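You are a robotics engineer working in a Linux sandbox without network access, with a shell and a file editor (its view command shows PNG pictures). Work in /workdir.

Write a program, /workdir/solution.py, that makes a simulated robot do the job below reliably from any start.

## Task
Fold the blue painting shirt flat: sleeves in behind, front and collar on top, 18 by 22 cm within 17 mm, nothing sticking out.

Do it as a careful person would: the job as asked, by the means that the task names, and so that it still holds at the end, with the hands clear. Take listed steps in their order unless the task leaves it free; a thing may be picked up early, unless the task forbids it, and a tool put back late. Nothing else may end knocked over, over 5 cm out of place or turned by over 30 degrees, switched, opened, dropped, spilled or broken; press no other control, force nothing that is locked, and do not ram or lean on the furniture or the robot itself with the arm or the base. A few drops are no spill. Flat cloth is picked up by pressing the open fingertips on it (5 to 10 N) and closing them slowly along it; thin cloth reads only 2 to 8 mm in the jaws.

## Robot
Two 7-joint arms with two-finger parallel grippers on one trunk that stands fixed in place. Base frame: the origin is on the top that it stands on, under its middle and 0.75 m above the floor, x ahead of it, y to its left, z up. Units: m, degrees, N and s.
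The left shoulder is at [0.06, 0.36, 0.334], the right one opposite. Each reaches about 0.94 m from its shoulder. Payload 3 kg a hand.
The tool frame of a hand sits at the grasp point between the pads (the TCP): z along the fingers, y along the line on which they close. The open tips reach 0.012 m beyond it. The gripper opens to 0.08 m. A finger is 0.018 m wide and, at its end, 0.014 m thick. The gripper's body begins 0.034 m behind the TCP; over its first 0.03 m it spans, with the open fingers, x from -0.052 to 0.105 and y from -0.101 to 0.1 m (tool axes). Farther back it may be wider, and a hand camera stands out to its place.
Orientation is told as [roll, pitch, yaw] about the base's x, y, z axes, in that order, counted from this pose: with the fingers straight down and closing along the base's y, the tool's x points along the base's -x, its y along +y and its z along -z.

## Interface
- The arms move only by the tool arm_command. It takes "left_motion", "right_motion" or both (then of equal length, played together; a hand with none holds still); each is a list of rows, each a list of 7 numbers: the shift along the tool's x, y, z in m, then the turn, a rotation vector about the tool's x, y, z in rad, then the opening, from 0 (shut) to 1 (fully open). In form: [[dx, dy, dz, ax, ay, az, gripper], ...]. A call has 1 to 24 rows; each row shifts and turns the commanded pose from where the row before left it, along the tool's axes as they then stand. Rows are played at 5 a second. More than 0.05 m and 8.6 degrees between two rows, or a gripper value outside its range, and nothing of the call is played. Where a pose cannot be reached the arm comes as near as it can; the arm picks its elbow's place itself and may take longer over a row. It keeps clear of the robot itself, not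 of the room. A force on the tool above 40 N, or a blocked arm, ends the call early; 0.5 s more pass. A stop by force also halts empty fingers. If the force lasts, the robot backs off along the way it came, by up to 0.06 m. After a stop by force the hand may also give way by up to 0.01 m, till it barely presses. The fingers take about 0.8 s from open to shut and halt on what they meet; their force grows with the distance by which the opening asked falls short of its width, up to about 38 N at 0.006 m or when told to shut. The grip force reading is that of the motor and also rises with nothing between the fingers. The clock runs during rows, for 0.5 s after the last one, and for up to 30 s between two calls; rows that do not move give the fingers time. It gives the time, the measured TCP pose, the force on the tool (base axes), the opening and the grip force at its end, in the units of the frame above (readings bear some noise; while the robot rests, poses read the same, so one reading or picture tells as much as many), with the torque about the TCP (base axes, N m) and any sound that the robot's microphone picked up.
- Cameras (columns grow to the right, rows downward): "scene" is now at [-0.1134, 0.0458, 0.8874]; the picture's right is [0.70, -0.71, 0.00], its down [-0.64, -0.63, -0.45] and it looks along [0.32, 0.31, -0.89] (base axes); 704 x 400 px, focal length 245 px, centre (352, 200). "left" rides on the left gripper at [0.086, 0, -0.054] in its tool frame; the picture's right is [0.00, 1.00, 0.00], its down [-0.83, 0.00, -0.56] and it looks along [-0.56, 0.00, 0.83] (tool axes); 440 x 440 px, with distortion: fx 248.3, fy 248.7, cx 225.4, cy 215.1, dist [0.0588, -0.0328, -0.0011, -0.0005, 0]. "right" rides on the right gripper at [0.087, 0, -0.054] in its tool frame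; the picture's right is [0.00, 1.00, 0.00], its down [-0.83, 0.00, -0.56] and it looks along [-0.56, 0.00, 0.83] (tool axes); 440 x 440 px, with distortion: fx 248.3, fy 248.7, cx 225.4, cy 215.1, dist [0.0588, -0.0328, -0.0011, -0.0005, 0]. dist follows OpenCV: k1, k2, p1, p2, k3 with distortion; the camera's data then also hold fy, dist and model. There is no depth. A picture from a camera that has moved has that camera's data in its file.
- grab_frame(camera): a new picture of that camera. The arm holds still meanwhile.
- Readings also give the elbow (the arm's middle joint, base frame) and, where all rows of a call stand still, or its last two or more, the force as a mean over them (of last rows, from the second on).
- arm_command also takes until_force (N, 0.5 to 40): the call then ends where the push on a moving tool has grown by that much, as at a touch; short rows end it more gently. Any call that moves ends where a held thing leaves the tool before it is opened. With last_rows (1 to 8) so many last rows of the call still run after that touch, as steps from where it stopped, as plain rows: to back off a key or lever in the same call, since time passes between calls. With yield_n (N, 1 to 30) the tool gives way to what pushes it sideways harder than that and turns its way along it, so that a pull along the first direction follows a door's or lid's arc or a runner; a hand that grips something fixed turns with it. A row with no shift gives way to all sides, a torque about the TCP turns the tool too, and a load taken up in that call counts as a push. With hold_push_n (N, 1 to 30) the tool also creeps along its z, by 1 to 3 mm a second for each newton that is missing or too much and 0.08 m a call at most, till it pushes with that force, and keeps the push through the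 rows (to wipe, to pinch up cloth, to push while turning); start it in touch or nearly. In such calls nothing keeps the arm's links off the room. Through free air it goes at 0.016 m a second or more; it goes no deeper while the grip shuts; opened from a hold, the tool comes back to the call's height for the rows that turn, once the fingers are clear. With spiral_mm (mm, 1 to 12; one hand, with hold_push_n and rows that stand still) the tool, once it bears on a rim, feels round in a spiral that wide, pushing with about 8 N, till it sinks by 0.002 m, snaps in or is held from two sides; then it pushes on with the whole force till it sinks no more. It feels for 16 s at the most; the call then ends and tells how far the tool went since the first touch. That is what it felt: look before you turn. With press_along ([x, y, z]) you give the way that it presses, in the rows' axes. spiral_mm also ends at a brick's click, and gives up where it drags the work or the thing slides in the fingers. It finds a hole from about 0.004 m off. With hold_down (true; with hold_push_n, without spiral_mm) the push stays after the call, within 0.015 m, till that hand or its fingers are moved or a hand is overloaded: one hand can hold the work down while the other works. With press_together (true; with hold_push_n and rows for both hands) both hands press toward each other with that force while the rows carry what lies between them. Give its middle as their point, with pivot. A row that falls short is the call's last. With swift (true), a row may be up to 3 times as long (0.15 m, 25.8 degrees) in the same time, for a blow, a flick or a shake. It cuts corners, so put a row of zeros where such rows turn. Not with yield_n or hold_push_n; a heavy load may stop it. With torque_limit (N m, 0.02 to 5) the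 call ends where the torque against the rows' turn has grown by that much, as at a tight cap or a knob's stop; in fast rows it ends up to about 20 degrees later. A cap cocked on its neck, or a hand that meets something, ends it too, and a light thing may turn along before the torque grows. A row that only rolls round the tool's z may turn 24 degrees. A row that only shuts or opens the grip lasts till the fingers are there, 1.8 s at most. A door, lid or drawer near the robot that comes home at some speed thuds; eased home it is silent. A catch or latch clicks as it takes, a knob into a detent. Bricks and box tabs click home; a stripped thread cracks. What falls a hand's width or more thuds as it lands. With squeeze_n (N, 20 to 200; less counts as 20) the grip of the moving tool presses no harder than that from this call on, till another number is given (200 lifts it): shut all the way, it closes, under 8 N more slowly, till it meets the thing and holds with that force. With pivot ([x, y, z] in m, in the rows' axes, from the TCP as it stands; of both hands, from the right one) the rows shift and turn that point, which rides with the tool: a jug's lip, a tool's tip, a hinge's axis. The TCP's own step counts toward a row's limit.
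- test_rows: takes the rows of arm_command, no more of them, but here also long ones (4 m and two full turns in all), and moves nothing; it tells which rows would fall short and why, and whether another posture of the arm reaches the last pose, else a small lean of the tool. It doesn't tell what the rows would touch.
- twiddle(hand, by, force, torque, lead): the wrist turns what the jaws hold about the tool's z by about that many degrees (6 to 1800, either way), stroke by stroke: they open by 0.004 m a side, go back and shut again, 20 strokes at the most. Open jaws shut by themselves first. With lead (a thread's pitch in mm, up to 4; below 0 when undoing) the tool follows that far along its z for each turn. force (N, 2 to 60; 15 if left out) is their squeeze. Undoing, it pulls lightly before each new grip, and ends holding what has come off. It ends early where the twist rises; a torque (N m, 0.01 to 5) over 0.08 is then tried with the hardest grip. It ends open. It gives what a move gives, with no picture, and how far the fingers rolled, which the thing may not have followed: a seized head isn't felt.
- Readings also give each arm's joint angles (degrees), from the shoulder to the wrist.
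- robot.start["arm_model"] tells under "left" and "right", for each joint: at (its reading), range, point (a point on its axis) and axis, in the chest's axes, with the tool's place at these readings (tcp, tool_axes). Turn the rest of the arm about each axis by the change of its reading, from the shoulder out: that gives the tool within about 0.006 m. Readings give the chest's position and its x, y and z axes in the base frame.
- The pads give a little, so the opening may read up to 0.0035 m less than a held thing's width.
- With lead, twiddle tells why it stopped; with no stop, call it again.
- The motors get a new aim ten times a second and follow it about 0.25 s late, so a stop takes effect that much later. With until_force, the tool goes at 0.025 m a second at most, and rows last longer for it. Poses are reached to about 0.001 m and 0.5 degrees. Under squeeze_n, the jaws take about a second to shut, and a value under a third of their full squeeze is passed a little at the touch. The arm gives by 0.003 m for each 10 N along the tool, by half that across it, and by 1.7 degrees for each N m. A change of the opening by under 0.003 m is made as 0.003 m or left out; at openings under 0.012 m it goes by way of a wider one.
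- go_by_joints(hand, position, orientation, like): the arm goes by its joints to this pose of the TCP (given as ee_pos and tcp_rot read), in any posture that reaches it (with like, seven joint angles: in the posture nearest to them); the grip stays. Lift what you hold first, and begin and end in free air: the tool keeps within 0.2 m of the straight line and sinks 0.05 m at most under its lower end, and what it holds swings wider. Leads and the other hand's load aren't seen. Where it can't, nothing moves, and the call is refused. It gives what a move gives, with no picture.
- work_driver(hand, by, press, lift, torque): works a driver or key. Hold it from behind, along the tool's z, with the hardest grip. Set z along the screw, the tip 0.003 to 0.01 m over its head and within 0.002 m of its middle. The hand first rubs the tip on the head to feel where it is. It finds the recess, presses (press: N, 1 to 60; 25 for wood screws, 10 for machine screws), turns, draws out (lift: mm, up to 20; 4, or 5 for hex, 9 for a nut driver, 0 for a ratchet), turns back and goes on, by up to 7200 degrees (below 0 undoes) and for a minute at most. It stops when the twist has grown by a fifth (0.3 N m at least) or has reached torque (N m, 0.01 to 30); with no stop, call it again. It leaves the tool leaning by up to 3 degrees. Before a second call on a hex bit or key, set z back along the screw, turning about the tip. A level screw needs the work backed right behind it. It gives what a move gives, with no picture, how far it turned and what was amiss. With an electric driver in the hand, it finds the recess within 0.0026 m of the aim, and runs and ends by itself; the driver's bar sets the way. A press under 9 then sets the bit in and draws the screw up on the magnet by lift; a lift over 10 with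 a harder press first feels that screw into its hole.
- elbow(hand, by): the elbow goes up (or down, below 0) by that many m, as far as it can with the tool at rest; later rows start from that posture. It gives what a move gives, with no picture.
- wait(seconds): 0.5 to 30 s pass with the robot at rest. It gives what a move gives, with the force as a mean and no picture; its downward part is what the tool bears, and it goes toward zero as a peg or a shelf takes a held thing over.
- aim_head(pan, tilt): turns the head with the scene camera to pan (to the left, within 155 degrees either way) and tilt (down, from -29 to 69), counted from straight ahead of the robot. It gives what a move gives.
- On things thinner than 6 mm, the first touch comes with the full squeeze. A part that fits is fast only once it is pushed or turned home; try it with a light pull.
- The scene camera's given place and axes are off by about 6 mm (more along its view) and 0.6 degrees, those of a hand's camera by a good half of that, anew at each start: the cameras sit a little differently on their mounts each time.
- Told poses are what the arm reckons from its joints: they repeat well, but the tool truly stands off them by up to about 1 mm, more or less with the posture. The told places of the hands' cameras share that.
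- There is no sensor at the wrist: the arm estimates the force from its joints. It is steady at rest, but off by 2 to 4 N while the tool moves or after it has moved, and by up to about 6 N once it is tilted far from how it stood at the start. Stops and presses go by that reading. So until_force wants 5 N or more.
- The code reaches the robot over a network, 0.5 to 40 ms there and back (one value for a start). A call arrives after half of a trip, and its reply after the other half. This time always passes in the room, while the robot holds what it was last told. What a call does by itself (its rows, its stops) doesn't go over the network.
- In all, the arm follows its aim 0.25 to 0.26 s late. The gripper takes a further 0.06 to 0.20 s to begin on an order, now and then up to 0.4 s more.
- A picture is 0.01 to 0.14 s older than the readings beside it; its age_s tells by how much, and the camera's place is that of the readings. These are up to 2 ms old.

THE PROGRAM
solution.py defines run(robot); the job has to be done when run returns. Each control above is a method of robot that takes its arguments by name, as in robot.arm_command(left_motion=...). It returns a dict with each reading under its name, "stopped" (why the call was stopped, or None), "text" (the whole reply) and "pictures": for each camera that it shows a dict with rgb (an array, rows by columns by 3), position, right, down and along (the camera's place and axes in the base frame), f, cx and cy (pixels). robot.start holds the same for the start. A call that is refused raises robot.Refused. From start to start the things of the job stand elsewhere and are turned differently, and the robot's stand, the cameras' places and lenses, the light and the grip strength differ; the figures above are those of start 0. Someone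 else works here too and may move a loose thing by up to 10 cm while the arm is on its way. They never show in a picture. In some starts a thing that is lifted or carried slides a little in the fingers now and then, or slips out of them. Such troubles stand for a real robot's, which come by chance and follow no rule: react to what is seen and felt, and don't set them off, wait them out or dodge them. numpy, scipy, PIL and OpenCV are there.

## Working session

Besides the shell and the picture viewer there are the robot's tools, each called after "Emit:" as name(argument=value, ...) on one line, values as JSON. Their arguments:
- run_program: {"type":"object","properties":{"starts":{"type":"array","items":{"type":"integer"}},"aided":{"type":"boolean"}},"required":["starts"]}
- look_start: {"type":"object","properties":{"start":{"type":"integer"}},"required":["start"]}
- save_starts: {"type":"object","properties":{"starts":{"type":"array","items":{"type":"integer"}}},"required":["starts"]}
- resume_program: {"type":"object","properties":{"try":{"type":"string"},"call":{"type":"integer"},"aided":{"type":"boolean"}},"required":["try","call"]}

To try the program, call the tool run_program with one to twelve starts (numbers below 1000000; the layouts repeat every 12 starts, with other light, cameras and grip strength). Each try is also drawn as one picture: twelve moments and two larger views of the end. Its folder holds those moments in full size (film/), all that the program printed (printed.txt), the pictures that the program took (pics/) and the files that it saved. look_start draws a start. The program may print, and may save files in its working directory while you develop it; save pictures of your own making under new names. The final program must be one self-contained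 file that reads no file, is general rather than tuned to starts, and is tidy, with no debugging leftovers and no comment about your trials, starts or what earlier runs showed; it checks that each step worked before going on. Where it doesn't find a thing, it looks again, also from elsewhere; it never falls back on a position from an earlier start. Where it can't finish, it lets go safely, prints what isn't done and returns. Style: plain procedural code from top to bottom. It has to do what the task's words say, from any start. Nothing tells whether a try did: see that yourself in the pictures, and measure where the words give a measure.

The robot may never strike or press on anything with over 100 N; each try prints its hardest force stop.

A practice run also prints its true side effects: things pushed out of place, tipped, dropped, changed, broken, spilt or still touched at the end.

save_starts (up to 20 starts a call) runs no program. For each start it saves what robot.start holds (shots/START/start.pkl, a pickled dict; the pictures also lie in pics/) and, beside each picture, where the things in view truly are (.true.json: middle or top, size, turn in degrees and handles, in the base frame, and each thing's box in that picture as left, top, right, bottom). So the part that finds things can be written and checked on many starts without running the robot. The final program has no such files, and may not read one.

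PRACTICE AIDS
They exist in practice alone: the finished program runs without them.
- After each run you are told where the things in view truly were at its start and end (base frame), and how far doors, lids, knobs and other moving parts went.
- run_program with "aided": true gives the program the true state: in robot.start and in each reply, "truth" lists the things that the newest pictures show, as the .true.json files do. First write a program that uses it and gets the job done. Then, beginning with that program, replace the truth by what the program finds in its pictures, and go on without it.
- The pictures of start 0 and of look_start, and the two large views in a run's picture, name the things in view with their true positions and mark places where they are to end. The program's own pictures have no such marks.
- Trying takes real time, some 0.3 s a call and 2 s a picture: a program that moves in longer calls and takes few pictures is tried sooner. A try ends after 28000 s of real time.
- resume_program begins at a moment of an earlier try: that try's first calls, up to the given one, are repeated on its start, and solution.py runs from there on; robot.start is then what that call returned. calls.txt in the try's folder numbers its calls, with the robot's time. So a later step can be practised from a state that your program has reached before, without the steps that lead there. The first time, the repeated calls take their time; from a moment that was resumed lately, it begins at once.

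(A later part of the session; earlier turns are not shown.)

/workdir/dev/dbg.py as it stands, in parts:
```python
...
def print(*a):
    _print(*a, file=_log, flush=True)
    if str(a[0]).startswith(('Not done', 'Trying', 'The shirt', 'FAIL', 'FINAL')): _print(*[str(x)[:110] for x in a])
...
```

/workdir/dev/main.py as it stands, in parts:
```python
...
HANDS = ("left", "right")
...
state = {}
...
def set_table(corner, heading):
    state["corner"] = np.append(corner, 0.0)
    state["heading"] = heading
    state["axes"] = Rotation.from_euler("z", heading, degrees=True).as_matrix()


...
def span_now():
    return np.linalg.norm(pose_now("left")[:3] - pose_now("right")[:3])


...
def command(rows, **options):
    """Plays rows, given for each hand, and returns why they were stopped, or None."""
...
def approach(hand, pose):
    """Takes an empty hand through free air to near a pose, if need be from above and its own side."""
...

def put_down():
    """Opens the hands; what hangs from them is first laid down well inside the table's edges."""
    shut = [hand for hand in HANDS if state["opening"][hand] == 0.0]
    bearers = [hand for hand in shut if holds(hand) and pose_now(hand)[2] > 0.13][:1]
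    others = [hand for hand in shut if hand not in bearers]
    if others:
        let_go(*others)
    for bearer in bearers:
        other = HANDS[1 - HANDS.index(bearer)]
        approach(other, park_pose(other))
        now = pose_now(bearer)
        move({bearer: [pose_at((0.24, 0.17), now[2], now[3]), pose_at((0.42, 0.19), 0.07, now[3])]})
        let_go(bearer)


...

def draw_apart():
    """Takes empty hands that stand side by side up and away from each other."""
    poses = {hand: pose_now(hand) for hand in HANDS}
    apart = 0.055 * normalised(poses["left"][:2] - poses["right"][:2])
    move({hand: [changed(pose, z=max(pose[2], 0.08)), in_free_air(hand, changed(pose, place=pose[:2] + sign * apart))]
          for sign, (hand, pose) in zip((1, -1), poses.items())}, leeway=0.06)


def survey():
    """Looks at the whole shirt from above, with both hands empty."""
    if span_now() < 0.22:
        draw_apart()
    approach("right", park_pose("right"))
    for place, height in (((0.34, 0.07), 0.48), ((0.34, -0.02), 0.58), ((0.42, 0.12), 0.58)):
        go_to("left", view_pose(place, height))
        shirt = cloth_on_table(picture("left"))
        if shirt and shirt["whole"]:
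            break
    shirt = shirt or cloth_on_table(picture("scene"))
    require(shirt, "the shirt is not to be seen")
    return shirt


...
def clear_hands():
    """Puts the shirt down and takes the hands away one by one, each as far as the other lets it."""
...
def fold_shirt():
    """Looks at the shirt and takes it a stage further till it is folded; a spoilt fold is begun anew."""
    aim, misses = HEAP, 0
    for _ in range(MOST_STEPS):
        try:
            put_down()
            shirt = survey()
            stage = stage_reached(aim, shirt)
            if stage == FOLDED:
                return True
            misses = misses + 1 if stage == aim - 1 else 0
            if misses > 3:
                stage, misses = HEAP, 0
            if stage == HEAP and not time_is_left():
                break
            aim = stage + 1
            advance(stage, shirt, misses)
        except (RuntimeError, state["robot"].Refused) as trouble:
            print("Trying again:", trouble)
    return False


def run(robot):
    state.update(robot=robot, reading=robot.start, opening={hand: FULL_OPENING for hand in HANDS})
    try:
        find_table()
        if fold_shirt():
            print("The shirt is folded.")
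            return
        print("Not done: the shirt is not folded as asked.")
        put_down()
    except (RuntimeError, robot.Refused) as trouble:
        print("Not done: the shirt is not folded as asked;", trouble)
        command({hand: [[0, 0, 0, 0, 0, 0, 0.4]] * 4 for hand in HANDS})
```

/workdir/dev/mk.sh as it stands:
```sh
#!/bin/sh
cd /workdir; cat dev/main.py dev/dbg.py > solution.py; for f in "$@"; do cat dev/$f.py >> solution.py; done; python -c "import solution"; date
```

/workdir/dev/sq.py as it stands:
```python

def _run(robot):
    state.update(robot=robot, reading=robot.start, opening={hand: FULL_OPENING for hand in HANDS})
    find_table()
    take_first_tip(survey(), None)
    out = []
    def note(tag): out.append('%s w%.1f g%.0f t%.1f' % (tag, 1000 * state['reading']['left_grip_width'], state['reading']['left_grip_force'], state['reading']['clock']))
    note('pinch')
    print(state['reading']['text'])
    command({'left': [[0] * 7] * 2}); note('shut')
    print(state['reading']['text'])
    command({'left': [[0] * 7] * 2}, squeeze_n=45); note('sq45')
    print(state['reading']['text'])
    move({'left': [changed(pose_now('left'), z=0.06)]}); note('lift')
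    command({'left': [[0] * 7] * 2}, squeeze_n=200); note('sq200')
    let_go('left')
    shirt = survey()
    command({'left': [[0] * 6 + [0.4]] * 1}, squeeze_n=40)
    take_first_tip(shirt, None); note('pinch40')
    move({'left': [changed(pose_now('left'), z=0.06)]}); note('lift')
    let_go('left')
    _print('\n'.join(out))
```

```bash
cd /workdir && python - <<'EOF'
p='dev/main.py'
s=open(p).read()
def rep(a,b):
    global s
    assert s.count(a)==1,(s.count(a),a)
    s=s.replace(a,b)
rep('''    """Takes empty hands that stand side by side up and away from each other."""
    poses =''','''    """Takes empty hands up and away from each other if they stand side by side."""
    if span_now() > 0.22:
        return
    poses =''')
rep('''    if span_now() < 0.22:
        draw_apart()
    approach("right"''','''    draw_apart()
    approach("right"''')
rep('''        put_down()
    for hand in ("right", "left", "right"):''','''        put_down()
        draw_apart()
    for hand in ("right", "left", "right"):''')
rep('''            print("Trying again:", trouble)
''','''            print("Trying again:", trouble)
            clear_hands()
''')
rep('''        print("Not done: the shirt is not folded as asked.")
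        put_down()
    except (RuntimeError, robot.Refused) as trouble:
        print("Not done: the shirt is not folded as asked;", trouble)
        command({hand: [[0, 0, 0, 0, 0, 0, 0.4]] * 4 for hand in HANDS})
''','''        print("Not done: the shirt is not folded as asked.")
    except (RuntimeError, robot.Refused) as trouble:
        print("Not done: the shirt is not folded;", trouble)
    command({hand: [[0, 0, 0, 0, 0, 0, 0.4]] * 4 for hand in HANDS})
''')
open(p,'w').write(s)
open('dev/res83.py','w').write('''
def _run(robot):
    state.update(robot=robot, reading=robot.start, opening={'left': 0.03, 'right': 0.024})
    set_table(np.array([0.744640861545809, -0.1035153440489465]), 135.5942560259695)
    global MOST_STEPS, TIME_LIMIT
    MOST_STEPS, TIME_LIMIT = 8, 800
    fold_shirt()
''')
EOF
sed -n '/^def clear_hands/,$p' dev/main.py; sh dev/mk.sh res83
```

```text
def clear_hands():
    """Puts the shirt down and takes the hands away one by one, each as far as the other lets it."""
    troubles = RuntimeError, state["robot"].Refused
    with suppress(*troubles):
        put_down()
        draw_apart()
    for hand in ("right", "left", "right"):
        with suppress(*troubles):
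            if not holds(hand):
                approach(hand, park_pose(hand))


def fold_shirt():
    """Looks at the shirt and takes it a stage further till it is folded; a spoilt fold is begun anew."""
    aim, misses = HEAP, 0
    for _ in range(MOST_STEPS):
        try:
            put_down()
            shirt = survey()
            stage = stage_reached(aim, shirt)
            if stage == FOLDED:
                return True
            misses = misses + 1 if stage == aim - 1 else 0
            if misses > 3:
                stage, misses = HEAP, 0
            if stage == HEAP and not time_is_left():
                break
            aim = stage + 1
            advance(stage, shirt, misses)
        except (RuntimeError, state["robot"].Refused) as trouble:
            print("Trying again:", trouble)
            clear_hands()
    return False


def run(robot):
    state.update(robot=robot, reading=robot.start, opening={hand: FULL_OPENING for hand in HANDS})
    try:
        find_table()
        if fold_shirt():
            print("The shirt is folded.")
            return
        print("Not done: the shirt is not folded as asked.")
    except (RuntimeError, robot.Refused) as trouble:
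        print("Not done: the shirt is not folded;", trouble)
    command({hand: [[0, 0, 0, 0, 0, 0, 0.4]] * 4 for hand in HANDS})
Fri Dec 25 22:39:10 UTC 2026
```

```bash
cd /workdir && cat > dev/res83.py <<'EOF'

_run0 = _run
def _run(robot):
    if robot.start['clock'] < 100:
        return _run0(robot)
    state.update(robot=robot, reading=robot.start, opening={'left': 0.03, 'right': 0.024}, k=0)
    set_table(np.array([0.744640861545809, -0.1035153440489465]), 135.5942560259695)
    global MOST_STEPS, TIME_LIMIT
    MOST_STEPS, TIME_LIMIT = 8, 600
    fold_shirt()
EOF
sh dev/mk.sh force res83
```

```text
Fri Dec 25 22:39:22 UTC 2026
```

Emit:
resume_program(try="038_start83", call=252, aided=true)

```text
start 83: the program ran to its end; ended at 663 s after 58 calls; force stops 0; side effects: none; picture: runs/046_start83/film.png
truly, at the start (base frame, m): blue painting shirt middle [0.302, 0.081, 0.022], its own corners (two of the hem, then the upper outer ends) [[0.314, 0.135, 0.003], [0.304, 0.074, 0.002], [0.233, 0.092, 0.001], [0.42, 0.047, 0.002]], the middle of its top edge [0.302, 0.023, 0.002], 22% lying open
truly, at the end (base frame, m): blue painting shirt middle [0.351, -0.009, 0.017], its own corners (two of the hem, then the upper outer ends) [[0.522, -0.047, 0.002], [0.303, 0.143, 0.002], [0.172, 0.137, 0.018], [0.504, -0.188, 0.001]], the middle of its top edge [0.387, 0.03, 0.009], 34% lying open
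Trying again: a hand fell short of its aim
Trying again: the sleeves were not found
FINAL 0 d S 0 0 0.048
```

```bash
cd /workdir && cut -c1-230 runs/046_start83/log.txt | head -40
```

```text
TABLE [0.744640861545809, -0.1035153440489465] 135.5942560259695
542.5/1670 n=3  | l 0.468 0.210 0.071 0 F[ 0  0 -1] w30.2 g0 J[ 38   7  15 158   0  25] e0.69 | r 0.306 0.069 0.100 239 F[-1  1  0] w23.7 g0 J[ 98  46 -55 114  51  48] e0.47  SHORT r as the arm can: row 1 (row 1: the arm would mee
Trying again: a hand fell short of its aim
543.2/1673 n=3  | l 0.468 0.210 0.070 0 F[ 0  0 -1] w30.2 g0 J[ 38   7  15 158   0  25] e0.69 | r 0.306 0.069 0.100 239 F[-1  1  0] w23.7 g0 J[ 98  46 -55 114  51  48] e0.47  SHORT r as the arm can: row 1 (row 1: the arm would mee
544.3/1676 n=3  | r 0.305 0.069 0.150 239 F[ 0  1 -1] w23.7 g0 J[101  41 -60 115  46  52] e0.46 
548.6/1690 swing | r 0.220 0.467 0.449 89 F[0 2 0] w23.7 g0 J[ 18 -64   2 150   2  94] e0.43 
549.8/1694 n=3  | l 0.440 0.210 0.150 0 F[ 0 -2  0] w30.2 g0 J[ 38  -8  17 160   5  28] e0.78 
552.0/1695 swing | l 0.592 -0.068 0.420 15 F[-1 -1  0] w30.2 g0 J[-11 -47   9 146   6  81] e0.90 
554.9/1697 swing | l 0.340 0.029 0.387 90 F[-2  0  0] w30.2 g0 J[ 28  -4  -9 117  30  84] e0.76 
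      truth left [[0.567, 0.16, 0.016], [0.301, 0.063, 0.005], [0.103, 0.215, 0.004], [0.519, 0.188, 0.026], [0.348, 0.161, 0.006]] [0.014 0.473] 0.36 0.073
STAGE 0 -> 0 area 0.0545 None
556.8/1698 swing | l 0.220 0.222 0.150 18 F[-2  0 -1] w30.2 g0 J[ 44  23   7 117  -5  41] e0.62 
557.9/1699 n=3  | l 0.089 0.223 0.100 18 F[ 0  0 -2] w24.2 g0 J[46 48  6 81 -6 51] e0.52 
      truth left [[0.567, 0.16, 0.016], [0.301, 0.063, 0.005], [0.103, 0.215, 0.004], [0.519, 0.188, 0.026], [0.348, 0.161, 0.006]] [0.014 0.473] 0.36 0.073
558.9/1700 n=2  | l 0.095 0.220 0.034 18 F[0 0 0] w24.2 g0 J[46 54  6 81 -6 45] e0.51 
560.7/1705 n=5 until_force | l 0.094 0.220 0.015 18 F[ 0 -1  0] w24.1 g0 J[46 56  5 80 -6 44] e0.50 
568.6/1731 n=11 hold_push_n | l 0.093 0.219 0.014 18 F[0 1 7] w3.4 g14 J[46 56  5 80 -6 44] e0.51 
570.0/1736 n=2  | r 0.166 0.466 0.450 89 F[0 1 0] w79.9 g0 J[ 16 -59  -4 148  -3  91] e0.42 
572.8/1748 n=11  | l 0.201 0.188 0.444 18 F[-2 -1 -2] w3.2 g14 J[40  9  9 90 -2 80] e0.68 
574.4/1754 swing | l 0.150 0.190 0.560 -20 F[-1  0 -3] w2.9 g13 J[42 11  5 76  4 76] e0.67 
578.5/1767 n=18  | l 0.538 0.019 0.107 -20 F[-1 -1  0] w2.9 g13 J[ 28  -6  -7 166 -20  33] e0.77 
579.6/1770 n=3  | r 0.220 0.466 0.450 89 F[ 2  1 -2] w79.9 g0 J[ 18 -64   2 150   1  94] e0.43 
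583.1/1781 swing | r 0.219 0.099 0.207 90 F[-1  1  0] w79.9 g0 J[44 33 -8 88 -1 92] e0.29 
      truth right [[0.206, 0.189, 0.002], [0.328, 0.203, 0.003], [0.545, 0.016, 0.096], [0.223, 0.117, 0.004], [0.362, 0.093, 0.022]] [0.345 0.062] 0.33 0.111
585.5/1789 swing | r 0.220 0.215 0.150 151 F[-1  1 -1] w79.9 g0 J[ 35   3   0 146   0  31] e0.29 
586.9/1794 n=2  | r 0.208 0.216 0.099 150 F[ 0  0 -1] w24.4 g0 J[ 30  11   3 146  -2  23] e0.27 
      truth right [[0.206, 0.189, 0.002], [0.328, 0.203, 0.003], [0.545, 0.016, 0.096], [0.223, 0.117, 0.004], [0.362, 0.093, 0.022]] [0.345 0.062] 0.33 0.111
588.0/1798 n=2  | r 0.215 0.201 0.034 150 F[1 0 0] w24.4 g0 J[ 30  24   3 141  -4  16] e0.26 
589.5/1804 n=5 until_force | r 0.215 0.200 0.020 151 F[0 1 4] w24.4 g0 J[ 30  26   3 140  -5  14] e0.26 
597.2/1838 n=11 hold_push_n | r 0.215 0.200 0.019 150 F[-1  0  7] w4.3 g10 J[ 30  26   3 140  -5  13] e0.26 
600.5/1853 n=14  | l 0.481 0.074 0.521 -46 F[ 1 -2 -2] w2.9 g13 J[ 42 -38  -7 126  -4  92] e0.94 | r 0.214 0.343 0.519 135 F[ 1  1 -1] w3.4 g6 J[ 24 -39   3 127   2  92] e0.36 
604.0/1865 n=6 until_force | l 0.524 0.030 0.519 -46 F[ 0 -4 -1] w2.8 g12 J[ 39 -44 -10 130  -7  94] e0.98 | r 0.172 0.388 0.519 134 F[-1  4  1] w3.4 g7 J[ 22 -44  -2 130  -2  94] e0.37 
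605.1/1868 n=3  | l 0.518 0.034 0.520 -46 F[ 0 -2 -3] w2.8 g13 J[ 40 -43 -10 129  -7  94] e0.97 | r 0.175 0.385 0.520 134 F[0 4 2] w3.4 g7 J[ 22 -44  -2 130  -1  94] e0.37 
      truth scene [[0.178, 0.406, 0.448], [0.324, 0.268, 0.363], [0.523, 0.029, 0.507], [0.233, 0.319, 0.278], [0.394, 0.139, 0.332]] [0.518 0.01 ] 0.17 0.519
HANG span 0.491 depth 0.242 area 0.080 mid -0.028 False False
608.5/1880 n=14  | l 0.597 0.049 0.292 0 F[ 2 -4  0] w2.8 g13 J[ 24 -44   1 161  -6  81] e0.96 | r 0.106 0.049 0.291 180 F[-3  3 -3] w3.4 g7 J[ 28  17   3 104 -24  57] e0.26 
611.2/1890 n=11  | l 0.528 0.211 0.069 0 F[-2 -1 -1] w2.8 g12 J[ 39   1  18 168   6  22] e0.73 | r 0.132 0.210 0.071 180 F[ 1 -1  0] w3.4 g6 J[ 21  19   2 140 -32  19] e0.24 
612.9/1896 n=4  | r 0.132 0.210 0.141 180 F[ 0  0 -2] w30.2 g0 J[ 17   8   8 142 -22  28] e0.26 
614.0/1899 n=3  | r 0.220 0.210 0.150 180 F[0 0 0] w30.2 g0 J[ 19   4  16 145  -3  31] e0.28 
617.0/1908 swing | r 0.240 0.039 0.227 90 F[-1  2 -1] w30.2 g0 J[ 40  45   0  65  -3 104] e0.28 
```

```bash
cd /workdir && sh dev/mk.sh
```

```text
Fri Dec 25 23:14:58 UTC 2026
```

Emit:
run_program(starts=[108,109,110,111,112,113,114,115,116,117,118,119])

```text
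start 108: the program ran to its end; ended at 236 s after 94 calls; force stops 0; side effects: none; picture: runs/047_start108/film.png
truly, at the start (base frame, m): blue painting shirt middle [0.295, 0.14, 0.022], its own corners (two of the hem, then the upper outer ends) [[0.301, 0.195, 0.003], [0.298, 0.134, 0.002], [0.225, 0.143, 0.001], [0.416, 0.12, 0.002]], the middle of its top edge [0.302, 0.083, 0.002], 22% lying open
truly, at the end (base frame, m): blue painting shirt middle [0.512, -0.061, 0.014], its own corners (two of the hem, then the upper outer ends) [[0.612, -0.118, 0.011], [0.583, -0.133, 0.017], [0.487, -0.1, 0.009], [0.54, -0.006, 0.01]], the middle of its top edge [0.586, -0.12, 0.018], 26% lying open
The shirt is folded.
FINAL 0 Sf 1 2 3 4 [0.179 0.214] None

start 109: the program ran to its end; ended at 239 s after 95 calls; force stops 0; side effects: none; picture: runs/047_start109/film.png
truly, at the start (base frame, m): blue painting shirt middle [0.315, 0.122, 0.022], its own corners (two of the hem, then the upper outer ends) [[0.333, 0.174, 0.003], [0.317, 0.115, 0.002], [0.248, 0.14, 0.001], [0.429, 0.075, 0.002]], the middle of its top edge [0.31, 0.064, 0.002], 22% lying open
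truly, at the end (base frame, m): blue painting shirt middle [0.502, -0.049, 0.015], its own corners (two of the hem, then the upper outer ends) [[0.599, -0.111, 0.015], [0.566, -0.166, 0.012], [0.426, -0.037, 0.009], [0.538, -0.005, 0.008]], the middle of its top edge [0.547, -0.121, 0.007], 25% lying open
The shirt is folded.
FINAL 0 Sf 1 2 3 4 [0.168 0.227] None

start 110: the program ran to its end; ended at 234 s after 95 calls; force stops 0; side effects: none; picture: runs/047_start110/film.png
truly, at the start (base frame, m): blue painting shirt middle [0.251, 0.139, 0.022], its own corners (two of the hem, then the upper outer ends) [[0.286, 0.182, 0.003], [0.249, 0.132, 0.002], [0.195, 0.181, 0.001], [0.339, 0.054, 0.002]], the middle of its top edge [0.224, 0.088, 0.002], 22% lying open
truly, at the end (base frame, m): blue painting shirt middle [0.51, -0.054, 0.014], its own corners (two of the hem, then the upper outer ends) [[0.608, -0.116, 0.011], [0.581, -0.141, 0.014], [0.476, -0.084, 0.011], [0.531, 0.002, 0.009]], the middle of its top edge [0.583, -0.118, 0.01], 25% lying open
The shirt is folded.
FINAL 0 Sf 1 2 3 4 [0.174 0.218] None

start 111: the program ran to its end; ended at 237 s after 95 calls; force stops 0; side effects: none; picture: runs/047_start111/film.png
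truly, at the start (base frame, m): blue painting shirt middle [0.298, 0.084, 0.022], its own corners (two of the hem, then the upper outer ends) [[0.317, 0.136, 0.003], [0.3, 0.077, 0.002], [0.231, 0.103, 0.001], [0.411, 0.035, 0.002]], the middle of its top edge [0.292, 0.026, 0.002], 22% lying open
truly, at the end (base frame, m): blue painting shirt middle [0.473, -0.092, 0.014], its own corners (two of the hem, then the upper outer ends) [[0.577, -0.144, 0.012], [0.549, -0.176, 0.013], [0.405, -0.125, 0.01], [0.512, -0.056, 0.012]], the middle of its top edge [0.528, -0.166, 0.017], 26% lying open
The shirt is folded.
FINAL 0 Sf 1 2 3 4 [0.174 0.219] None

start 112: the program ran to its end; ended at 234 s after 95 calls; force stops 0; side effects: none; picture: runs/047_start112/film.png
truly, at the start (base frame, m): blue painting shirt middle [0.165, 0.003, 0.022], its own corners (two of the hem, then the upper outer ends) [[0.175, 0.058, 0.003], [0.167, -0.004, 0.002], [0.095, 0.013, 0.001], [0.284, -0.028, 0.002]], the middle of its top edge [0.166, -0.055, 0.002], 22% lying open
truly, at the end (base frame, m): blue painting shirt middle [0.432, -0.125, 0.014], its own corners (two of the hem, then the upper outer ends) [[0.533, -0.188, 0.017], [0.496, -0.214, 0.012], [0.389, -0.172, 0.015], [0.475, -0.101, 0.009]], the middle of its top edge [0.5, -0.193, 0.007], 26% lying open
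The shirt is folded.
FINAL 0 Sf 1 2 3 4 [0.178 0.222] None

start 113: the program ran to its end; ended at 238 s after 95 calls; force stops 0; side effects: none; picture: runs/047_start113/film.png
truly, at the start (base frame, m): blue painting shirt middle [0.22, 0.077, 0.022], its own corners (two of the hem, then the upper outer ends) [[0.237, 0.13, 0.003], [0.221, 0.07, 0.002], [0.152, 0.095, 0.001], [0.334, 0.032, 0.002]], the middle of its top edge [0.215, 0.02, 0.002], 22% lying open
truly, at the end (base frame, m): blue painting shirt middle [0.468, -0.094, 0.014], its own corners (two of the hem, then the upper outer ends) [[0.564, -0.157, 0.014], [0.535, -0.183, 0.017], [0.43, -0.118, 0.012], [0.509, -0.042, 0.01]], the middle of its top edge [0.52, -0.166, 0.014], 26% lying open
The shirt is folded.
FINAL 0 Sf 1 2 3 4 [0.18  0.221] None

start 114: the program ran to its end; ended at 619 s after 258 calls; force stops 0; side effects: none; picture: runs/047_start114/film.png
truly, at the start (base frame, m): blue painting shirt middle [0.241, 0.11, 0.022], its own corners (two of the hem, then the upper outer ends) [[0.254, 0.164, 0.003], [0.243, 0.103, 0.002], [0.172, 0.122, 0.001], [0.359, 0.074, 0.002]], the middle of its top edge [0.241, 0.052, 0.002], 22% lying open
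truly, at the end (base frame, m): blue painting shirt middle [0.518, -0.056, 0.013], its own corners (two of the hem, then the upper outer ends) [[0.634, -0.106, 0.017], [0.591, -0.144, 0.019], [0.482, -0.089, 0.014], [0.56, -0.027, 0.009]], the middle of its top edge [0.582, -0.118, 0.008], 26% lying open
The shirt is folded.
FINAL 0 Sf 1 2 3 0 miss miss miss o df Sf 1 2 3 4 [0.185 0.217] None

start 115: the program ran to its end; ended at 233 s after 94 calls; force stops 0; side effects: none; picture: runs/047_start115/film.png
truly, at the start (base frame, m): blue painting shirt middle [0.217, 0.022, 0.022], its own corners (two of the hem, then the upper outer ends) [[0.254, 0.064, 0.003], [0.216, 0.015, 0.002], [0.162, 0.066, 0.001], [0.303, -0.066, 0.002]], the middle of its top edge [0.189, -0.028, 0.002], 22% lying open
truly, at the end (base frame, m): blue painting shirt middle [0.432, -0.129, 0.014], its own corners (two of the hem, then the upper outer ends) [[0.529, -0.195, 0.029], [0.482, -0.234, 0.019], [0.402, -0.169, 0.009], [0.478, -0.076, 0.009]], the middle of its top edge [0.494, -0.189, 0.015], 27% lying open
The shirt is folded.
FINAL 0 Sf 1 2 3 4 [0.179 0.217] None

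start 116: the program ran to its end; ended at 237 s after 95 calls; force stops 0; side effects: none; picture: runs/047_start116/film.png
truly, at the start (base frame, m): blue painting shirt middle [0.251, 0.102, 0.022], its own corners (two of the hem, then the upper outer ends) [[0.247, 0.157, 0.003], [0.255, 0.096, 0.002], [0.181, 0.093, 0.001], [0.374, 0.102, 0.002]], the middle of its top edge [0.267, 0.046, 0.002], 22% lying open
truly, at the end (base frame, m): blue painting shirt middle [0.503, -0.058, 0.014], its own corners (two of the hem, then the upper outer ends) [[0.614, -0.12, 0.014], [0.572, -0.152, 0.012], [0.459, -0.098, 0.018], [0.527, 0.024, 0.014]], the middle of its top edge [0.568, -0.119, 0.01], 26% lying open
The shirt is folded.
FINAL 0 Sf 1 2 3 4 [0.177 0.22 ] None

start 117: the program ran to its end; ended at 227 s after 95 calls; force stops 0; side effects: none; picture: runs/047_start117/film.png
truly, at the start (base frame, m): blue painting shirt middle [0.31, 0.127, 0.022], its own corners (two of the hem, then the upper outer ends) [[0.321, 0.181, 0.003], [0.312, 0.12, 0.002], [0.24, 0.138, 0.001], [0.428, 0.094, 0.002]], the middle of its top edge [0.311, 0.069, 0.002], 22% lying open
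truly, at the end (base frame, m): blue painting shirt middle [0.496, -0.057, 0.014], its own corners (two of the hem, then the upper outer ends) [[0.594, -0.11, 0.011], [0.575, -0.151, 0.016], [0.433, -0.09, 0.012], [0.532, -0.015, 0.009]], the middle of its top edge [0.529, -0.103, 0.011], 27% lying open
The shirt is folded.
FINAL 0 Sf 1 2 3 4 [0.185 0.219] None

start 118: the program ran to its end; ended at 305 s after 131 calls; force stops 0; side effects: none; picture: runs/047_start118/film.png
truly, at the start (base frame, m): blue painting shirt middle [0.246, 0.092, 0.022], its own corners (two of the hem, then the upper outer ends) [[0.274, 0.14, 0.003], [0.246, 0.085, 0.002], [0.184, 0.125, 0.001], [0.347, 0.022, 0.002]], the middle of its top edge [0.228, 0.037, 0.002], 22% lying open
truly, at the end (base frame, m): blue painting shirt middle [0.51, -0.06, 0.013], its own corners (two of the hem, then the upper outer ends) [[0.613, -0.114, 0.022], [0.571, -0.156, 0.017], [0.477, -0.086, 0.009], [0.555, -0.004, 0.01]], the middle of its top edge [0.568, -0.129, 0.021], 27% lying open
The shirt is folded.
FINAL 0 miss miss d Sf 1 2 3 4 [0.178 0.22 ] None

start 119: the program ran to its end; ended at 241 s after 100 calls; force stops 0; side effects: none; picture: runs/047_start119/film.png
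truly, at the start (base frame, m): blue painting shirt middle [0.302, 0.081, 0.022], its own corners (two of the hem, then the upper outer ends) [[0.314, 0.135, 0.003], [0.304, 0.074, 0.002], [0.233, 0.092, 0.001], [0.42, 0.047, 0.002]], the middle of its top edge [0.302, 0.023, 0.002], 22% lying open
truly, at the end (base frame, m): blue painting shirt middle [0.501, -0.057, 0.013], its own corners (two of the hem, then the upper outer ends) [[0.595, -0.118, 0.009], [0.562, -0.172, 0.015], [0.461, -0.099, 0.009], [0.552, -0.015, 0.01]], the middle of its top edge [0.553, -0.118, 0.006], 27% lying open
The shirt is folded.
FINAL 0 Sf 1 2 3 4 [0.183 0.223] None
```

```bash
cd /workdir && python dev/tv.py 047 left -1: 4 0.0008 0.04,0.36,0.0,0.27 2>&1 | tail -5; grep -h "BOX" runs/047_*/log.txt | tail -40
```

```text
12
BOX [0.1805 0.447 ] [0.0019 0.0082] pale 0.0014
BOX [0.1792 0.2136] [0.0008 0.0026] pale 0.0065
BOX [0.1705 0.455 ] [0.0019 0.0141] pale 0.0021
BOX [0.1677 0.2268] [0.0014 0.0045] pale 0.0067
BOX [0.174  0.4497] [0.0011 0.0073] pale 0.0018
BOX [0.1743 0.2178] [0.0034 0.0049] pale 0.0071
BOX [0.1761 0.4501] [0.0015 0.01  ] pale 0.0018
BOX [0.1738 0.2186] [0.0008 0.0024] pale 0.0067
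BOX [0.178 0.451] [0.001  0.0078] pale 0.0017
BOX [0.1776 0.2223] [0.0025 0.0062] pale 0.0068
BOX [0.1801 0.4541] [0.0011 0.0089] pale 0.0018
BOX [0.1802 0.2212] [0.0042 0.0022] pale 0.0067
BOX [0.1778 0.4489] [0.0014 0.0071] pale 0.0020
BOX [0.1924 0.2136] [0.013  0.0044] pale 0.0086
BOX [0.1853 0.4438] [0.0035 0.0075] pale 0.0019
BOX [0.1845 0.2173] [0.0043 0.0068] pale 0.0072
BOX [0.18  0.449] [0.     0.0088] pale 0.0016
BOX [0.1792 0.2174] [0.0013 0.0022] pale 0.0061
BOX [0.1788 0.4481] [0.0028 0.0075] pale 0.0023
BOX [0.1768 0.2198] [0.0025 0.0024] pale 0.0062
BOX [0.1813 0.4463] [0.0013 0.008 ] pale 0.0018
BOX [0.1852 0.2188] [0.0025 0.0018] pale 0.0059
BOX [0.1818 0.4453] [0.0031 0.0095] pale 0.0019
BOX [0.1779 0.2196] [0.0013 0.0052] pale 0.0067
BOX [0.1829 0.4502] [0.0024 0.0094] pale 0.0024
BOX [0.1832 0.2227] [0.0026 0.0024] pale 0.0057
```

View /workdir/pics/m1.png

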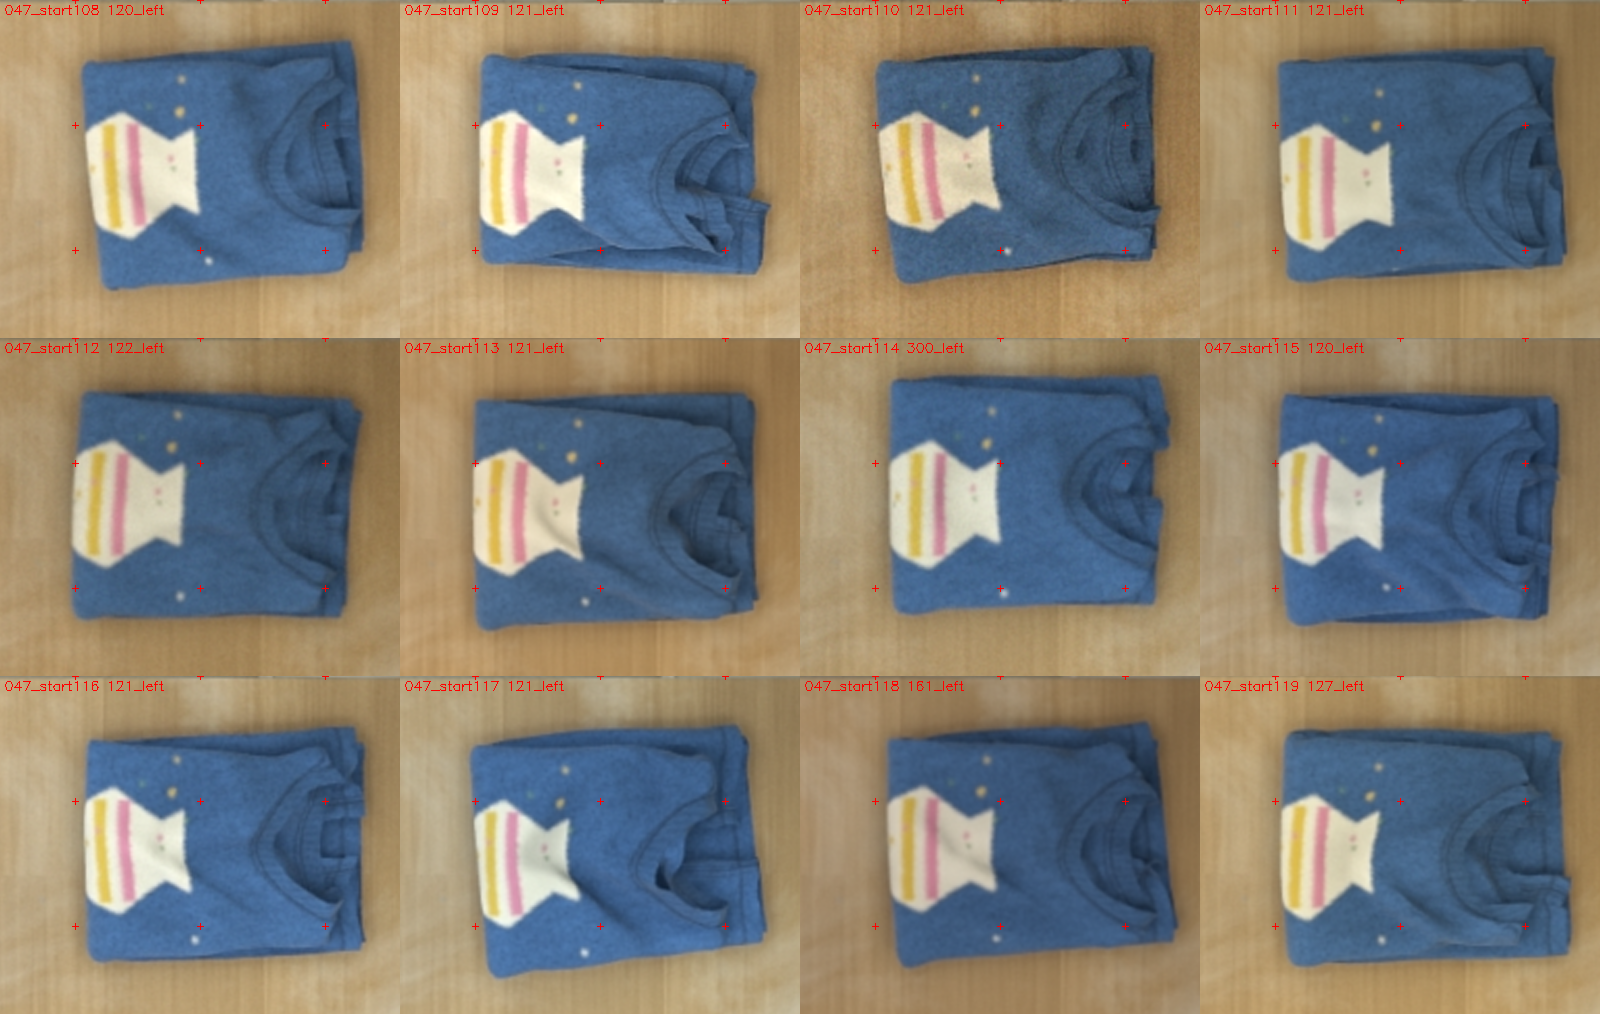

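View /workdir/runs/047_start109/film.png

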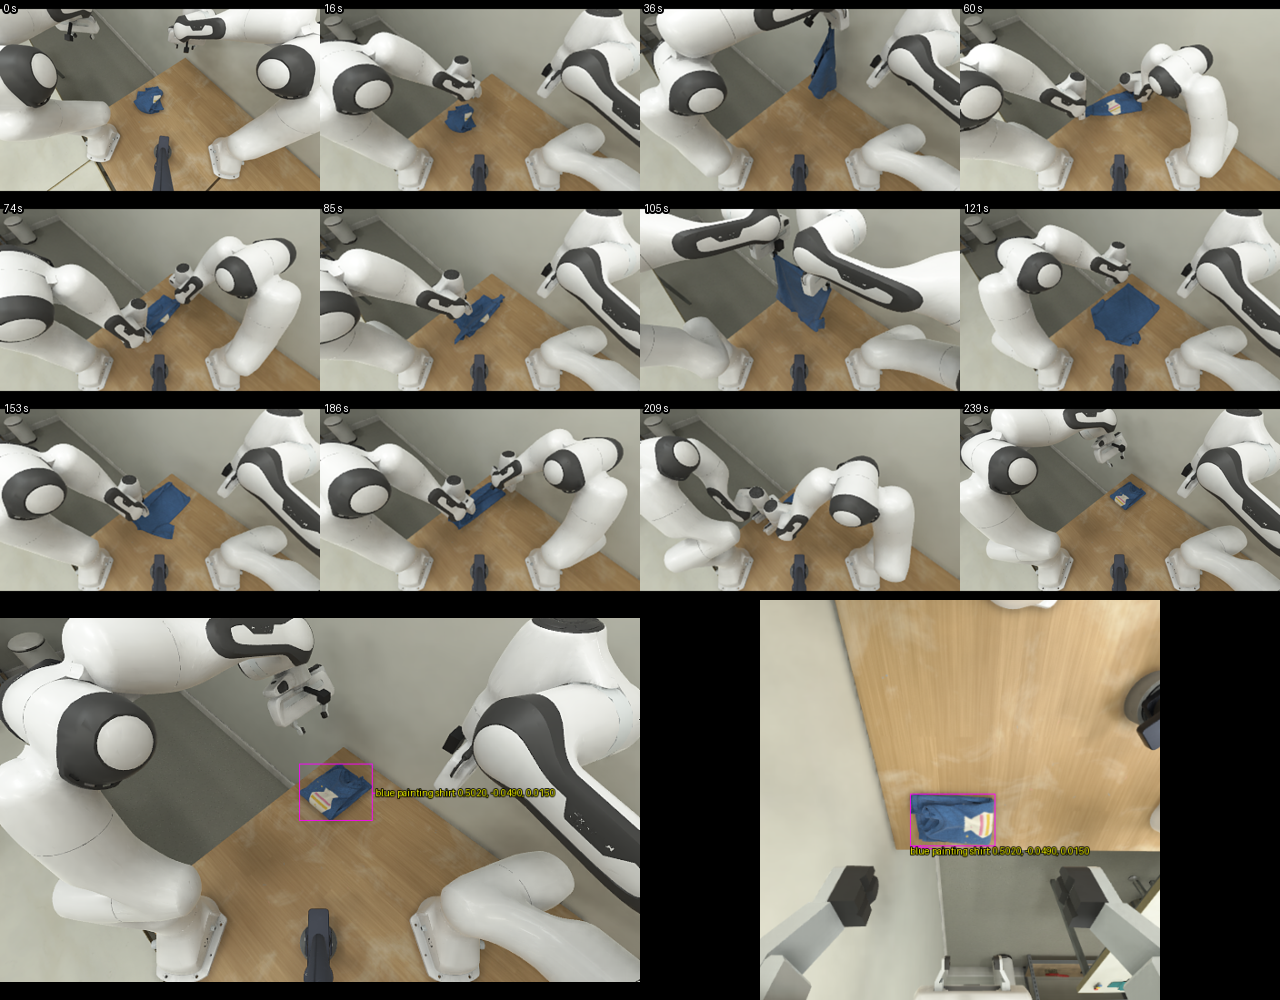

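```bash
cd /workdir && for s in 109 117 111; do echo == $s; sed -n '/^STAGE 3 -> 3/,$p' runs/047_start$s/log.txt | cut -c1-220; done; cat dev/tv.py
```

```text
== 109
STAGE 3 -> 3 area 0.0675 {'origin': [0.08, 0.052], 'heading': -3.275, 'width': 0.168, 'length': 0.439}
203.1/822 swing | l 0.308 -0.012 0.150 -93 F[-2  1  0] w29.5 g0 J[ 13  12  14 133  -5  35] e0.67 
205.6/824 swing | r 0.440 0.250 0.150 87 F[0 1 0] w30.2 g0 J[ 55   0   9 150   0  30] e0.33 
208.8/828 n=6  | l 0.490 0.068 0.033 -93 F[-1 -1  0] w29.5 g0 J[-31  24  41 158 -91  12] e0.71 | r 0.488 0.174 0.032 87 F[0 1 1] w27.2 g0 J[ 64  29   2 130 -14  24] e0.38 
210.5/839 n=5 until_force | l 0.489 0.067 0.017 -93 F[-2  0  3] w26.5 g0 J[-29  28  39 155 -97  14] e0.70 | r 0.489 0.175 0.018 87 F[1 0 2] w27.2 g0 J[ 64  31   2 129 -14  22] e0.38 
218.3/896 n=11 hold_push_n | l 0.488 0.068 0.016 -93 F[-2  1  7] w3.0 g4 J[-29  28  39 155 -97  14] e0.70 | r 0.489 0.174 0.017 87 F[-1 -1  7] w3.5 g11 J[ 64  31   2 129 -15  22] e0.38 
223.2/936 n=22  | l 0.128 0.083 0.032 -93 F[0 1 0] w2.0 g35 J[  3  60  44  91 -50  51] e0.54 | r 0.138 0.189 0.030 87 F[-1  1  1] w3.0 g9 J[ 21  27   4 136  -7  17] e0.22 
225.0/950 n=4  | l 0.128 0.083 0.101 -93 F[-1  0 -1] w30.0 g0 J[  0  53  48  93 -46  55] e0.56 | r 0.139 0.189 0.100 87 F[ 0 -1 -1] w30.0 g0 J[ 19  16   7 138  -5  26] e0.24 
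229.6/969 n=18  | l 0.135 0.082 0.101 -93 F[ 0  1 -2] w80.0 g0 J[ -6  68  65  86 -61  76] e0.55 | r 0.135 0.188 0.100 87 F[ 1  0 -1] w80.0 g0 J[ 10  17  14 136   7  30] e0.22 
231.1/970 n=4  | l 0.220 0.027 0.150 -94 F[ 0 -1 -1] w80.0 g0 J[-31  58  74 112 -63  65] e0.66 | r 0.220 0.244 0.150 87 F[0 0 0] w80.0 g0 J[ 18  -1  17 152   0  29] e0.29 
233.6/971 swing | r 0.220 0.463 0.450 90 F[1 2 0] w80.0 g0 J[ 20 -65   2 150   2  95] e0.41 
237.4/973 swing | l 0.340 0.029 0.387 90 F[ 0  1 -2] w80.0 g0 J[ 29  -6 -10 118  30  84] e0.76 
239.4/976 swing | l 0.230 0.059 0.327 90 F[-1  0 -1] w80.0 g0 J[ -1  14  30 106  27  74] e0.68 
BOX [0.1677 0.2268] [0.0014 0.0045] pale 0.0067
STAGE 4 -> 4 area 0.0298 None
The shirt is folded.
FINAL 0 Sf 1 2 3 4 [0.168 0.227] None
== 117
STAGE 3 -> 3 area 0.0760 {'origin': [0.086, 0.044], 'heading': -0.081, 'width': 0.178, 'length': 0.444}
191.5/750 swing | l 0.315 -0.010 0.150 -90 F[0 0 0] w29.7 g0 J[ 16  12  11 134  -4  35] e0.67 
194.0/752 swing | r 0.440 0.251 0.149 90 F[0 1 1] w29.9 g0 J[ 57   0   7 150   0  30] e0.33 
197.2/756 n=6  | l 0.494 0.071 0.032 -90 F[1 0 0] w29.7 g0 J[-30  24  40 158 -92  12] e0.71 | r 0.494 0.212 0.033 90 F[1 0 1] w26.9 g0 J[ 67  26   1 136 -14  21] e0.38 
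198.8/766 n=5 until_force | l 0.495 0.070 0.017 -90 F[1 1 2] w26.9 g0 J[-29  28  38 156 -98  14] e0.70 | r 0.492 0.211 0.017 90 F[-1  1  2] w26.9 g0 J[ 68  28   0 135 -15  19] e0.38 
206.6/810 n=11 hold_push_n | l 0.494 0.070 0.016 -90 F[0 1 7] w2.5 g4 J[-28  28  38 156 -99  14] e0.70 | r 0.493 0.211 0.016 90 F[ 2 -2  7] w3.9 g9 J[ 68  28   0 135 -15  18] e0.39 
211.9/845 n=22  | l 0.136 0.060 0.030 -90 F[1 1 0] w1.6 g33 J[  1  60  43  91 -50  50] e0.55 | r 0.137 0.203 0.031 90 F[1 0 1] w3.5 g8 J[ 22  26   3 138  -5  17] e0.22 
213.4/859 n=4  | l 0.136 0.059 0.101 -90 F[ 2  1 -1] w29.7 g0 J[ -2  52  48  94 -46  55] e0.57 | r 0.137 0.203 0.100 90 F[1 0 4] w29.4 g0 J[ 20  15   5 140  -3  26] e0.24 
217.5/885 n=18  | l 0.135 0.060 0.101 -90 F[-1  1 -2] w80.0 g0 J[  2  56  47  86 -43  66] e0.55 | r 0.136 0.203 0.101 90 F[ 1  0 -2] w79.8 g0 J[ 12  15  12 138   9  30] e0.22 
218.8/887 n=4  | l 0.221 0.004 0.149 -90 F[ 2 -1  0] w80.0 g0 J[-21  39  56 113 -42  51] e0.65 | r 0.220 0.251 0.150 90 F[-1  2  0] w79.8 g0 J[ 20  -2  14 153   1  29] e0.29 
221.3/889 swing | r 0.220 0.462 0.450 90 F[0 0 0] w79.8 g0 J[ 20 -65   2 150   2  95] e0.41 
225.2/892 swing | l 0.340 0.029 0.387 90 F[ 2  0 -3] w80.0 g0 J[ 30  -5 -11 117  29  85] e0.76 
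227.4/896 swing | l 0.230 0.059 0.327 90 F[ 1  2 -2] w80.0 g0 J[ -6  15  36 105  25  74] e0.68 
BOX [0.1852 0.2188] [0.0025 0.0018] pale 0.0059
STAGE 4 -> 4 area 0.0339 None
The shirt is folded.
FINAL 0 Sf 1 2 3 4 [0.185 0.219] None
== 111
STAGE 3 -> 3 area 0.0748 {'origin': [0.078, 0.04], 'heading': 0.954, 'width': 0.174, 'length': 0.446}
201.7/764 swing | l 0.308 -0.013 0.150 -89 F[ 1 -1  0] w29.9 g0 J[ 19  12  12 134  -4  35] e0.67 
204.0/765 swing | r 0.440 0.250 0.150 91 F[0 0 0] w30.3 g0 J[ 58  -6   9 158   1  28] e0.32 
207.3/769 n=6  | l 0.487 0.067 0.031 -89 F[-1  0  0] w26.9 g0 J[-22  24  40 158 -94  12] e0.69 | r 0.495 0.202 0.032 91 F[-1  0  0] w27.5 g0 J[ 66  23   3 142 -18  18] e0.38 
208.9/778 n=5 until_force | l 0.488 0.067 0.016 -89 F[-2  0  4] w26.9 g0 J[-20  28  38 156 -99  14] e0.68 | r 0.494 0.204 0.016 91 F[-1  0  2] w27.5 g0 J[ 67  26   2 142 -19  15] e0.38 
216.7/818 n=11 hold_push_n | l 0.487 0.067 0.015 -89 F[-1 -1  7] w2.7 g5 J[ -20   28   38  155 -100   14] e0.68 | r 0.494 0.204 0.016 91 F[0 0 7] w4.1 g9 J[ 67  26   1 142 -19  16] e0.38 
221.8/861 n=23  | l 0.129 0.060 0.030 -89 F[ 0  0 -1] w2.7 g5 J[  6  60  43  90 -50  51] e0.54 | r 0.118 0.196 0.031 91 F[-1  1  1] w2.0 g42 J[ 17  23   3 144  -5  14] e0.21 
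223.6/876 n=4  | l 0.130 0.060 0.100 -89 F[-1  0  1] w29.6 g0 J[  3  53  47  93 -45  55] e0.56 | r 0.118 0.197 0.101 91 F[ 0 -1 -2] w30.3 g0 J[ 15  11   6 146  -3  24] e0.24 
227.7/895 n=18  | l 0.133 0.060 0.100 -89 F[ 1 -1  0] w79.6 g0 J[  6  56  48  86 -43  66] e0.54 | r 0.135 0.196 0.100 91 F[ 0  0 -2] w79.9 g0 J[  9  11  13 145  10  28] e0.23 
229.0/896 n=4  | l 0.220 0.005 0.150 -89 F[-1  0  0] w79.6 g0 J[-17  38  57 114 -42  50] e0.64 | r 0.220 0.251 0.150 91 F[ 1  0 -1] w79.9 g0 J[ 16  -9  18 162   6  27] e0.31 
231.3/897 swing | r 0.220 0.416 0.450 90 F[ 0  0 -1] w79.9 g0 J[ 19 -65   2 150   2  94] e0.42 
235.2/901 swing | l 0.340 0.029 0.388 90 F[-2  1 -1] w79.6 g0 J[ 38  -8 -13 122  30  81] e0.78 
237.4/903 swing | l 0.230 0.059 0.327 90 F[-1  1  0] w79.6 g0 J[ -2  13  35 108  28  71] e0.68 
BOX [0.1738 0.2186] [0.0008 0.0024] pale 0.0067
STAGE 4 -> 4 area 0.0310 None
The shirt is folded.
FINAL 0 Sf 1 2 3 4 [0.174 0.219] None
"""tv.py res z out  run:pic ... -> rectified table views"""
import sys,glob,re; sys.path.insert(0,'/workdir/dev')
from vis import *
def table_of(d):
    l=[x for x in open(d+'/log.txt') if x.startswith('TABLE')][-1]
    v=[float(x) for x in re.findall(r'-?\d+\.\d+(?:e-?\d+)?',l)]
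    return np.array(v[:2]),v[2]
def tview(d,png,u0=0.0,u1=0.66,v0=-0.08,v1=0.48,res=0.001,z=0.003):
    c,h=table_of(d); h=np.radians(h); U=np.array([np.cos(h),np.sin(h)]); V=np.array([-np.sin(h),np.cos(h)])
    vs=np.arange(v0,v1,res); us=np.arange(u1,u0,-res)
    VV,UU=np.meshgrid(vs,us,indexing='ij')
    P=c+UU[...,None]*U+VV[...,None]*V
    pic=load(png); uv=project(pic,np.dstack([P,np.full(UU.shape,z)])).astype(np.float32)
    im=cv2.remap(pic['rgb'],uv[...,0],uv[...,1],cv2.INTER_CUBIC)[:,:,::-1].copy()
    for u in np.arange(0,0.7,0.1):
        for v in np.arange(0,0.5,0.1):
            cv2.drawMarker(im,(int(round((u1-u)/res)),int(round((v-v0)/res))),(0,0,255),cv2.MARKER_CROSS,6,1)
    cv2.putText(im,d.split('/')[-1]+' '+png.split('/')[-1][:-4],(4,14),0,0.45,(0,0,255),1)
    return im
if __name__=='__main__':
    run=sys.argv[1]; pat=sys.argv[2]; sel=eval('lambda f: f['+sys.argv[3]+']'); cols=int(sys.argv[4]); res=float(sys.argv[5])
    box=[float(x) for x in sys.argv[6].split(',')] if len(sys.argv)>6 else [0,0.66,-0.08,0.48]
    ims=[]
    for r in run.split(','):
      for d in sorted(glob.glob(f'/workdir/runs/{r}*')):
        fs=[f for f in sorted(glob.glob(d+'/pics/*.png')) if any(p in f.split('/')[-1] for p in pat.split(',')) and not f.split('/')[-1].startswith('000_')]
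        for f in sel(fs): ims.append(tview(d,f,*box,res=res))
    sheet(ims,cols,'/workdir/pics/m1.png'); print(len(ims))
```

```bash
cd /workdir && python dev/tv.py 047 left -3:-2 3 0.001 0.04,0.58,0.0,0.27 2>&1 | tail -5; ls runs/047_start109/pics | tail -12
```

```text
12
049_left.json
049_left.png
071_left.json
071_left.png
087_left.json
087_left.png
104_left.json
104_left.png
119_left.json
119_left.png
121_left.json
121_left.png
```

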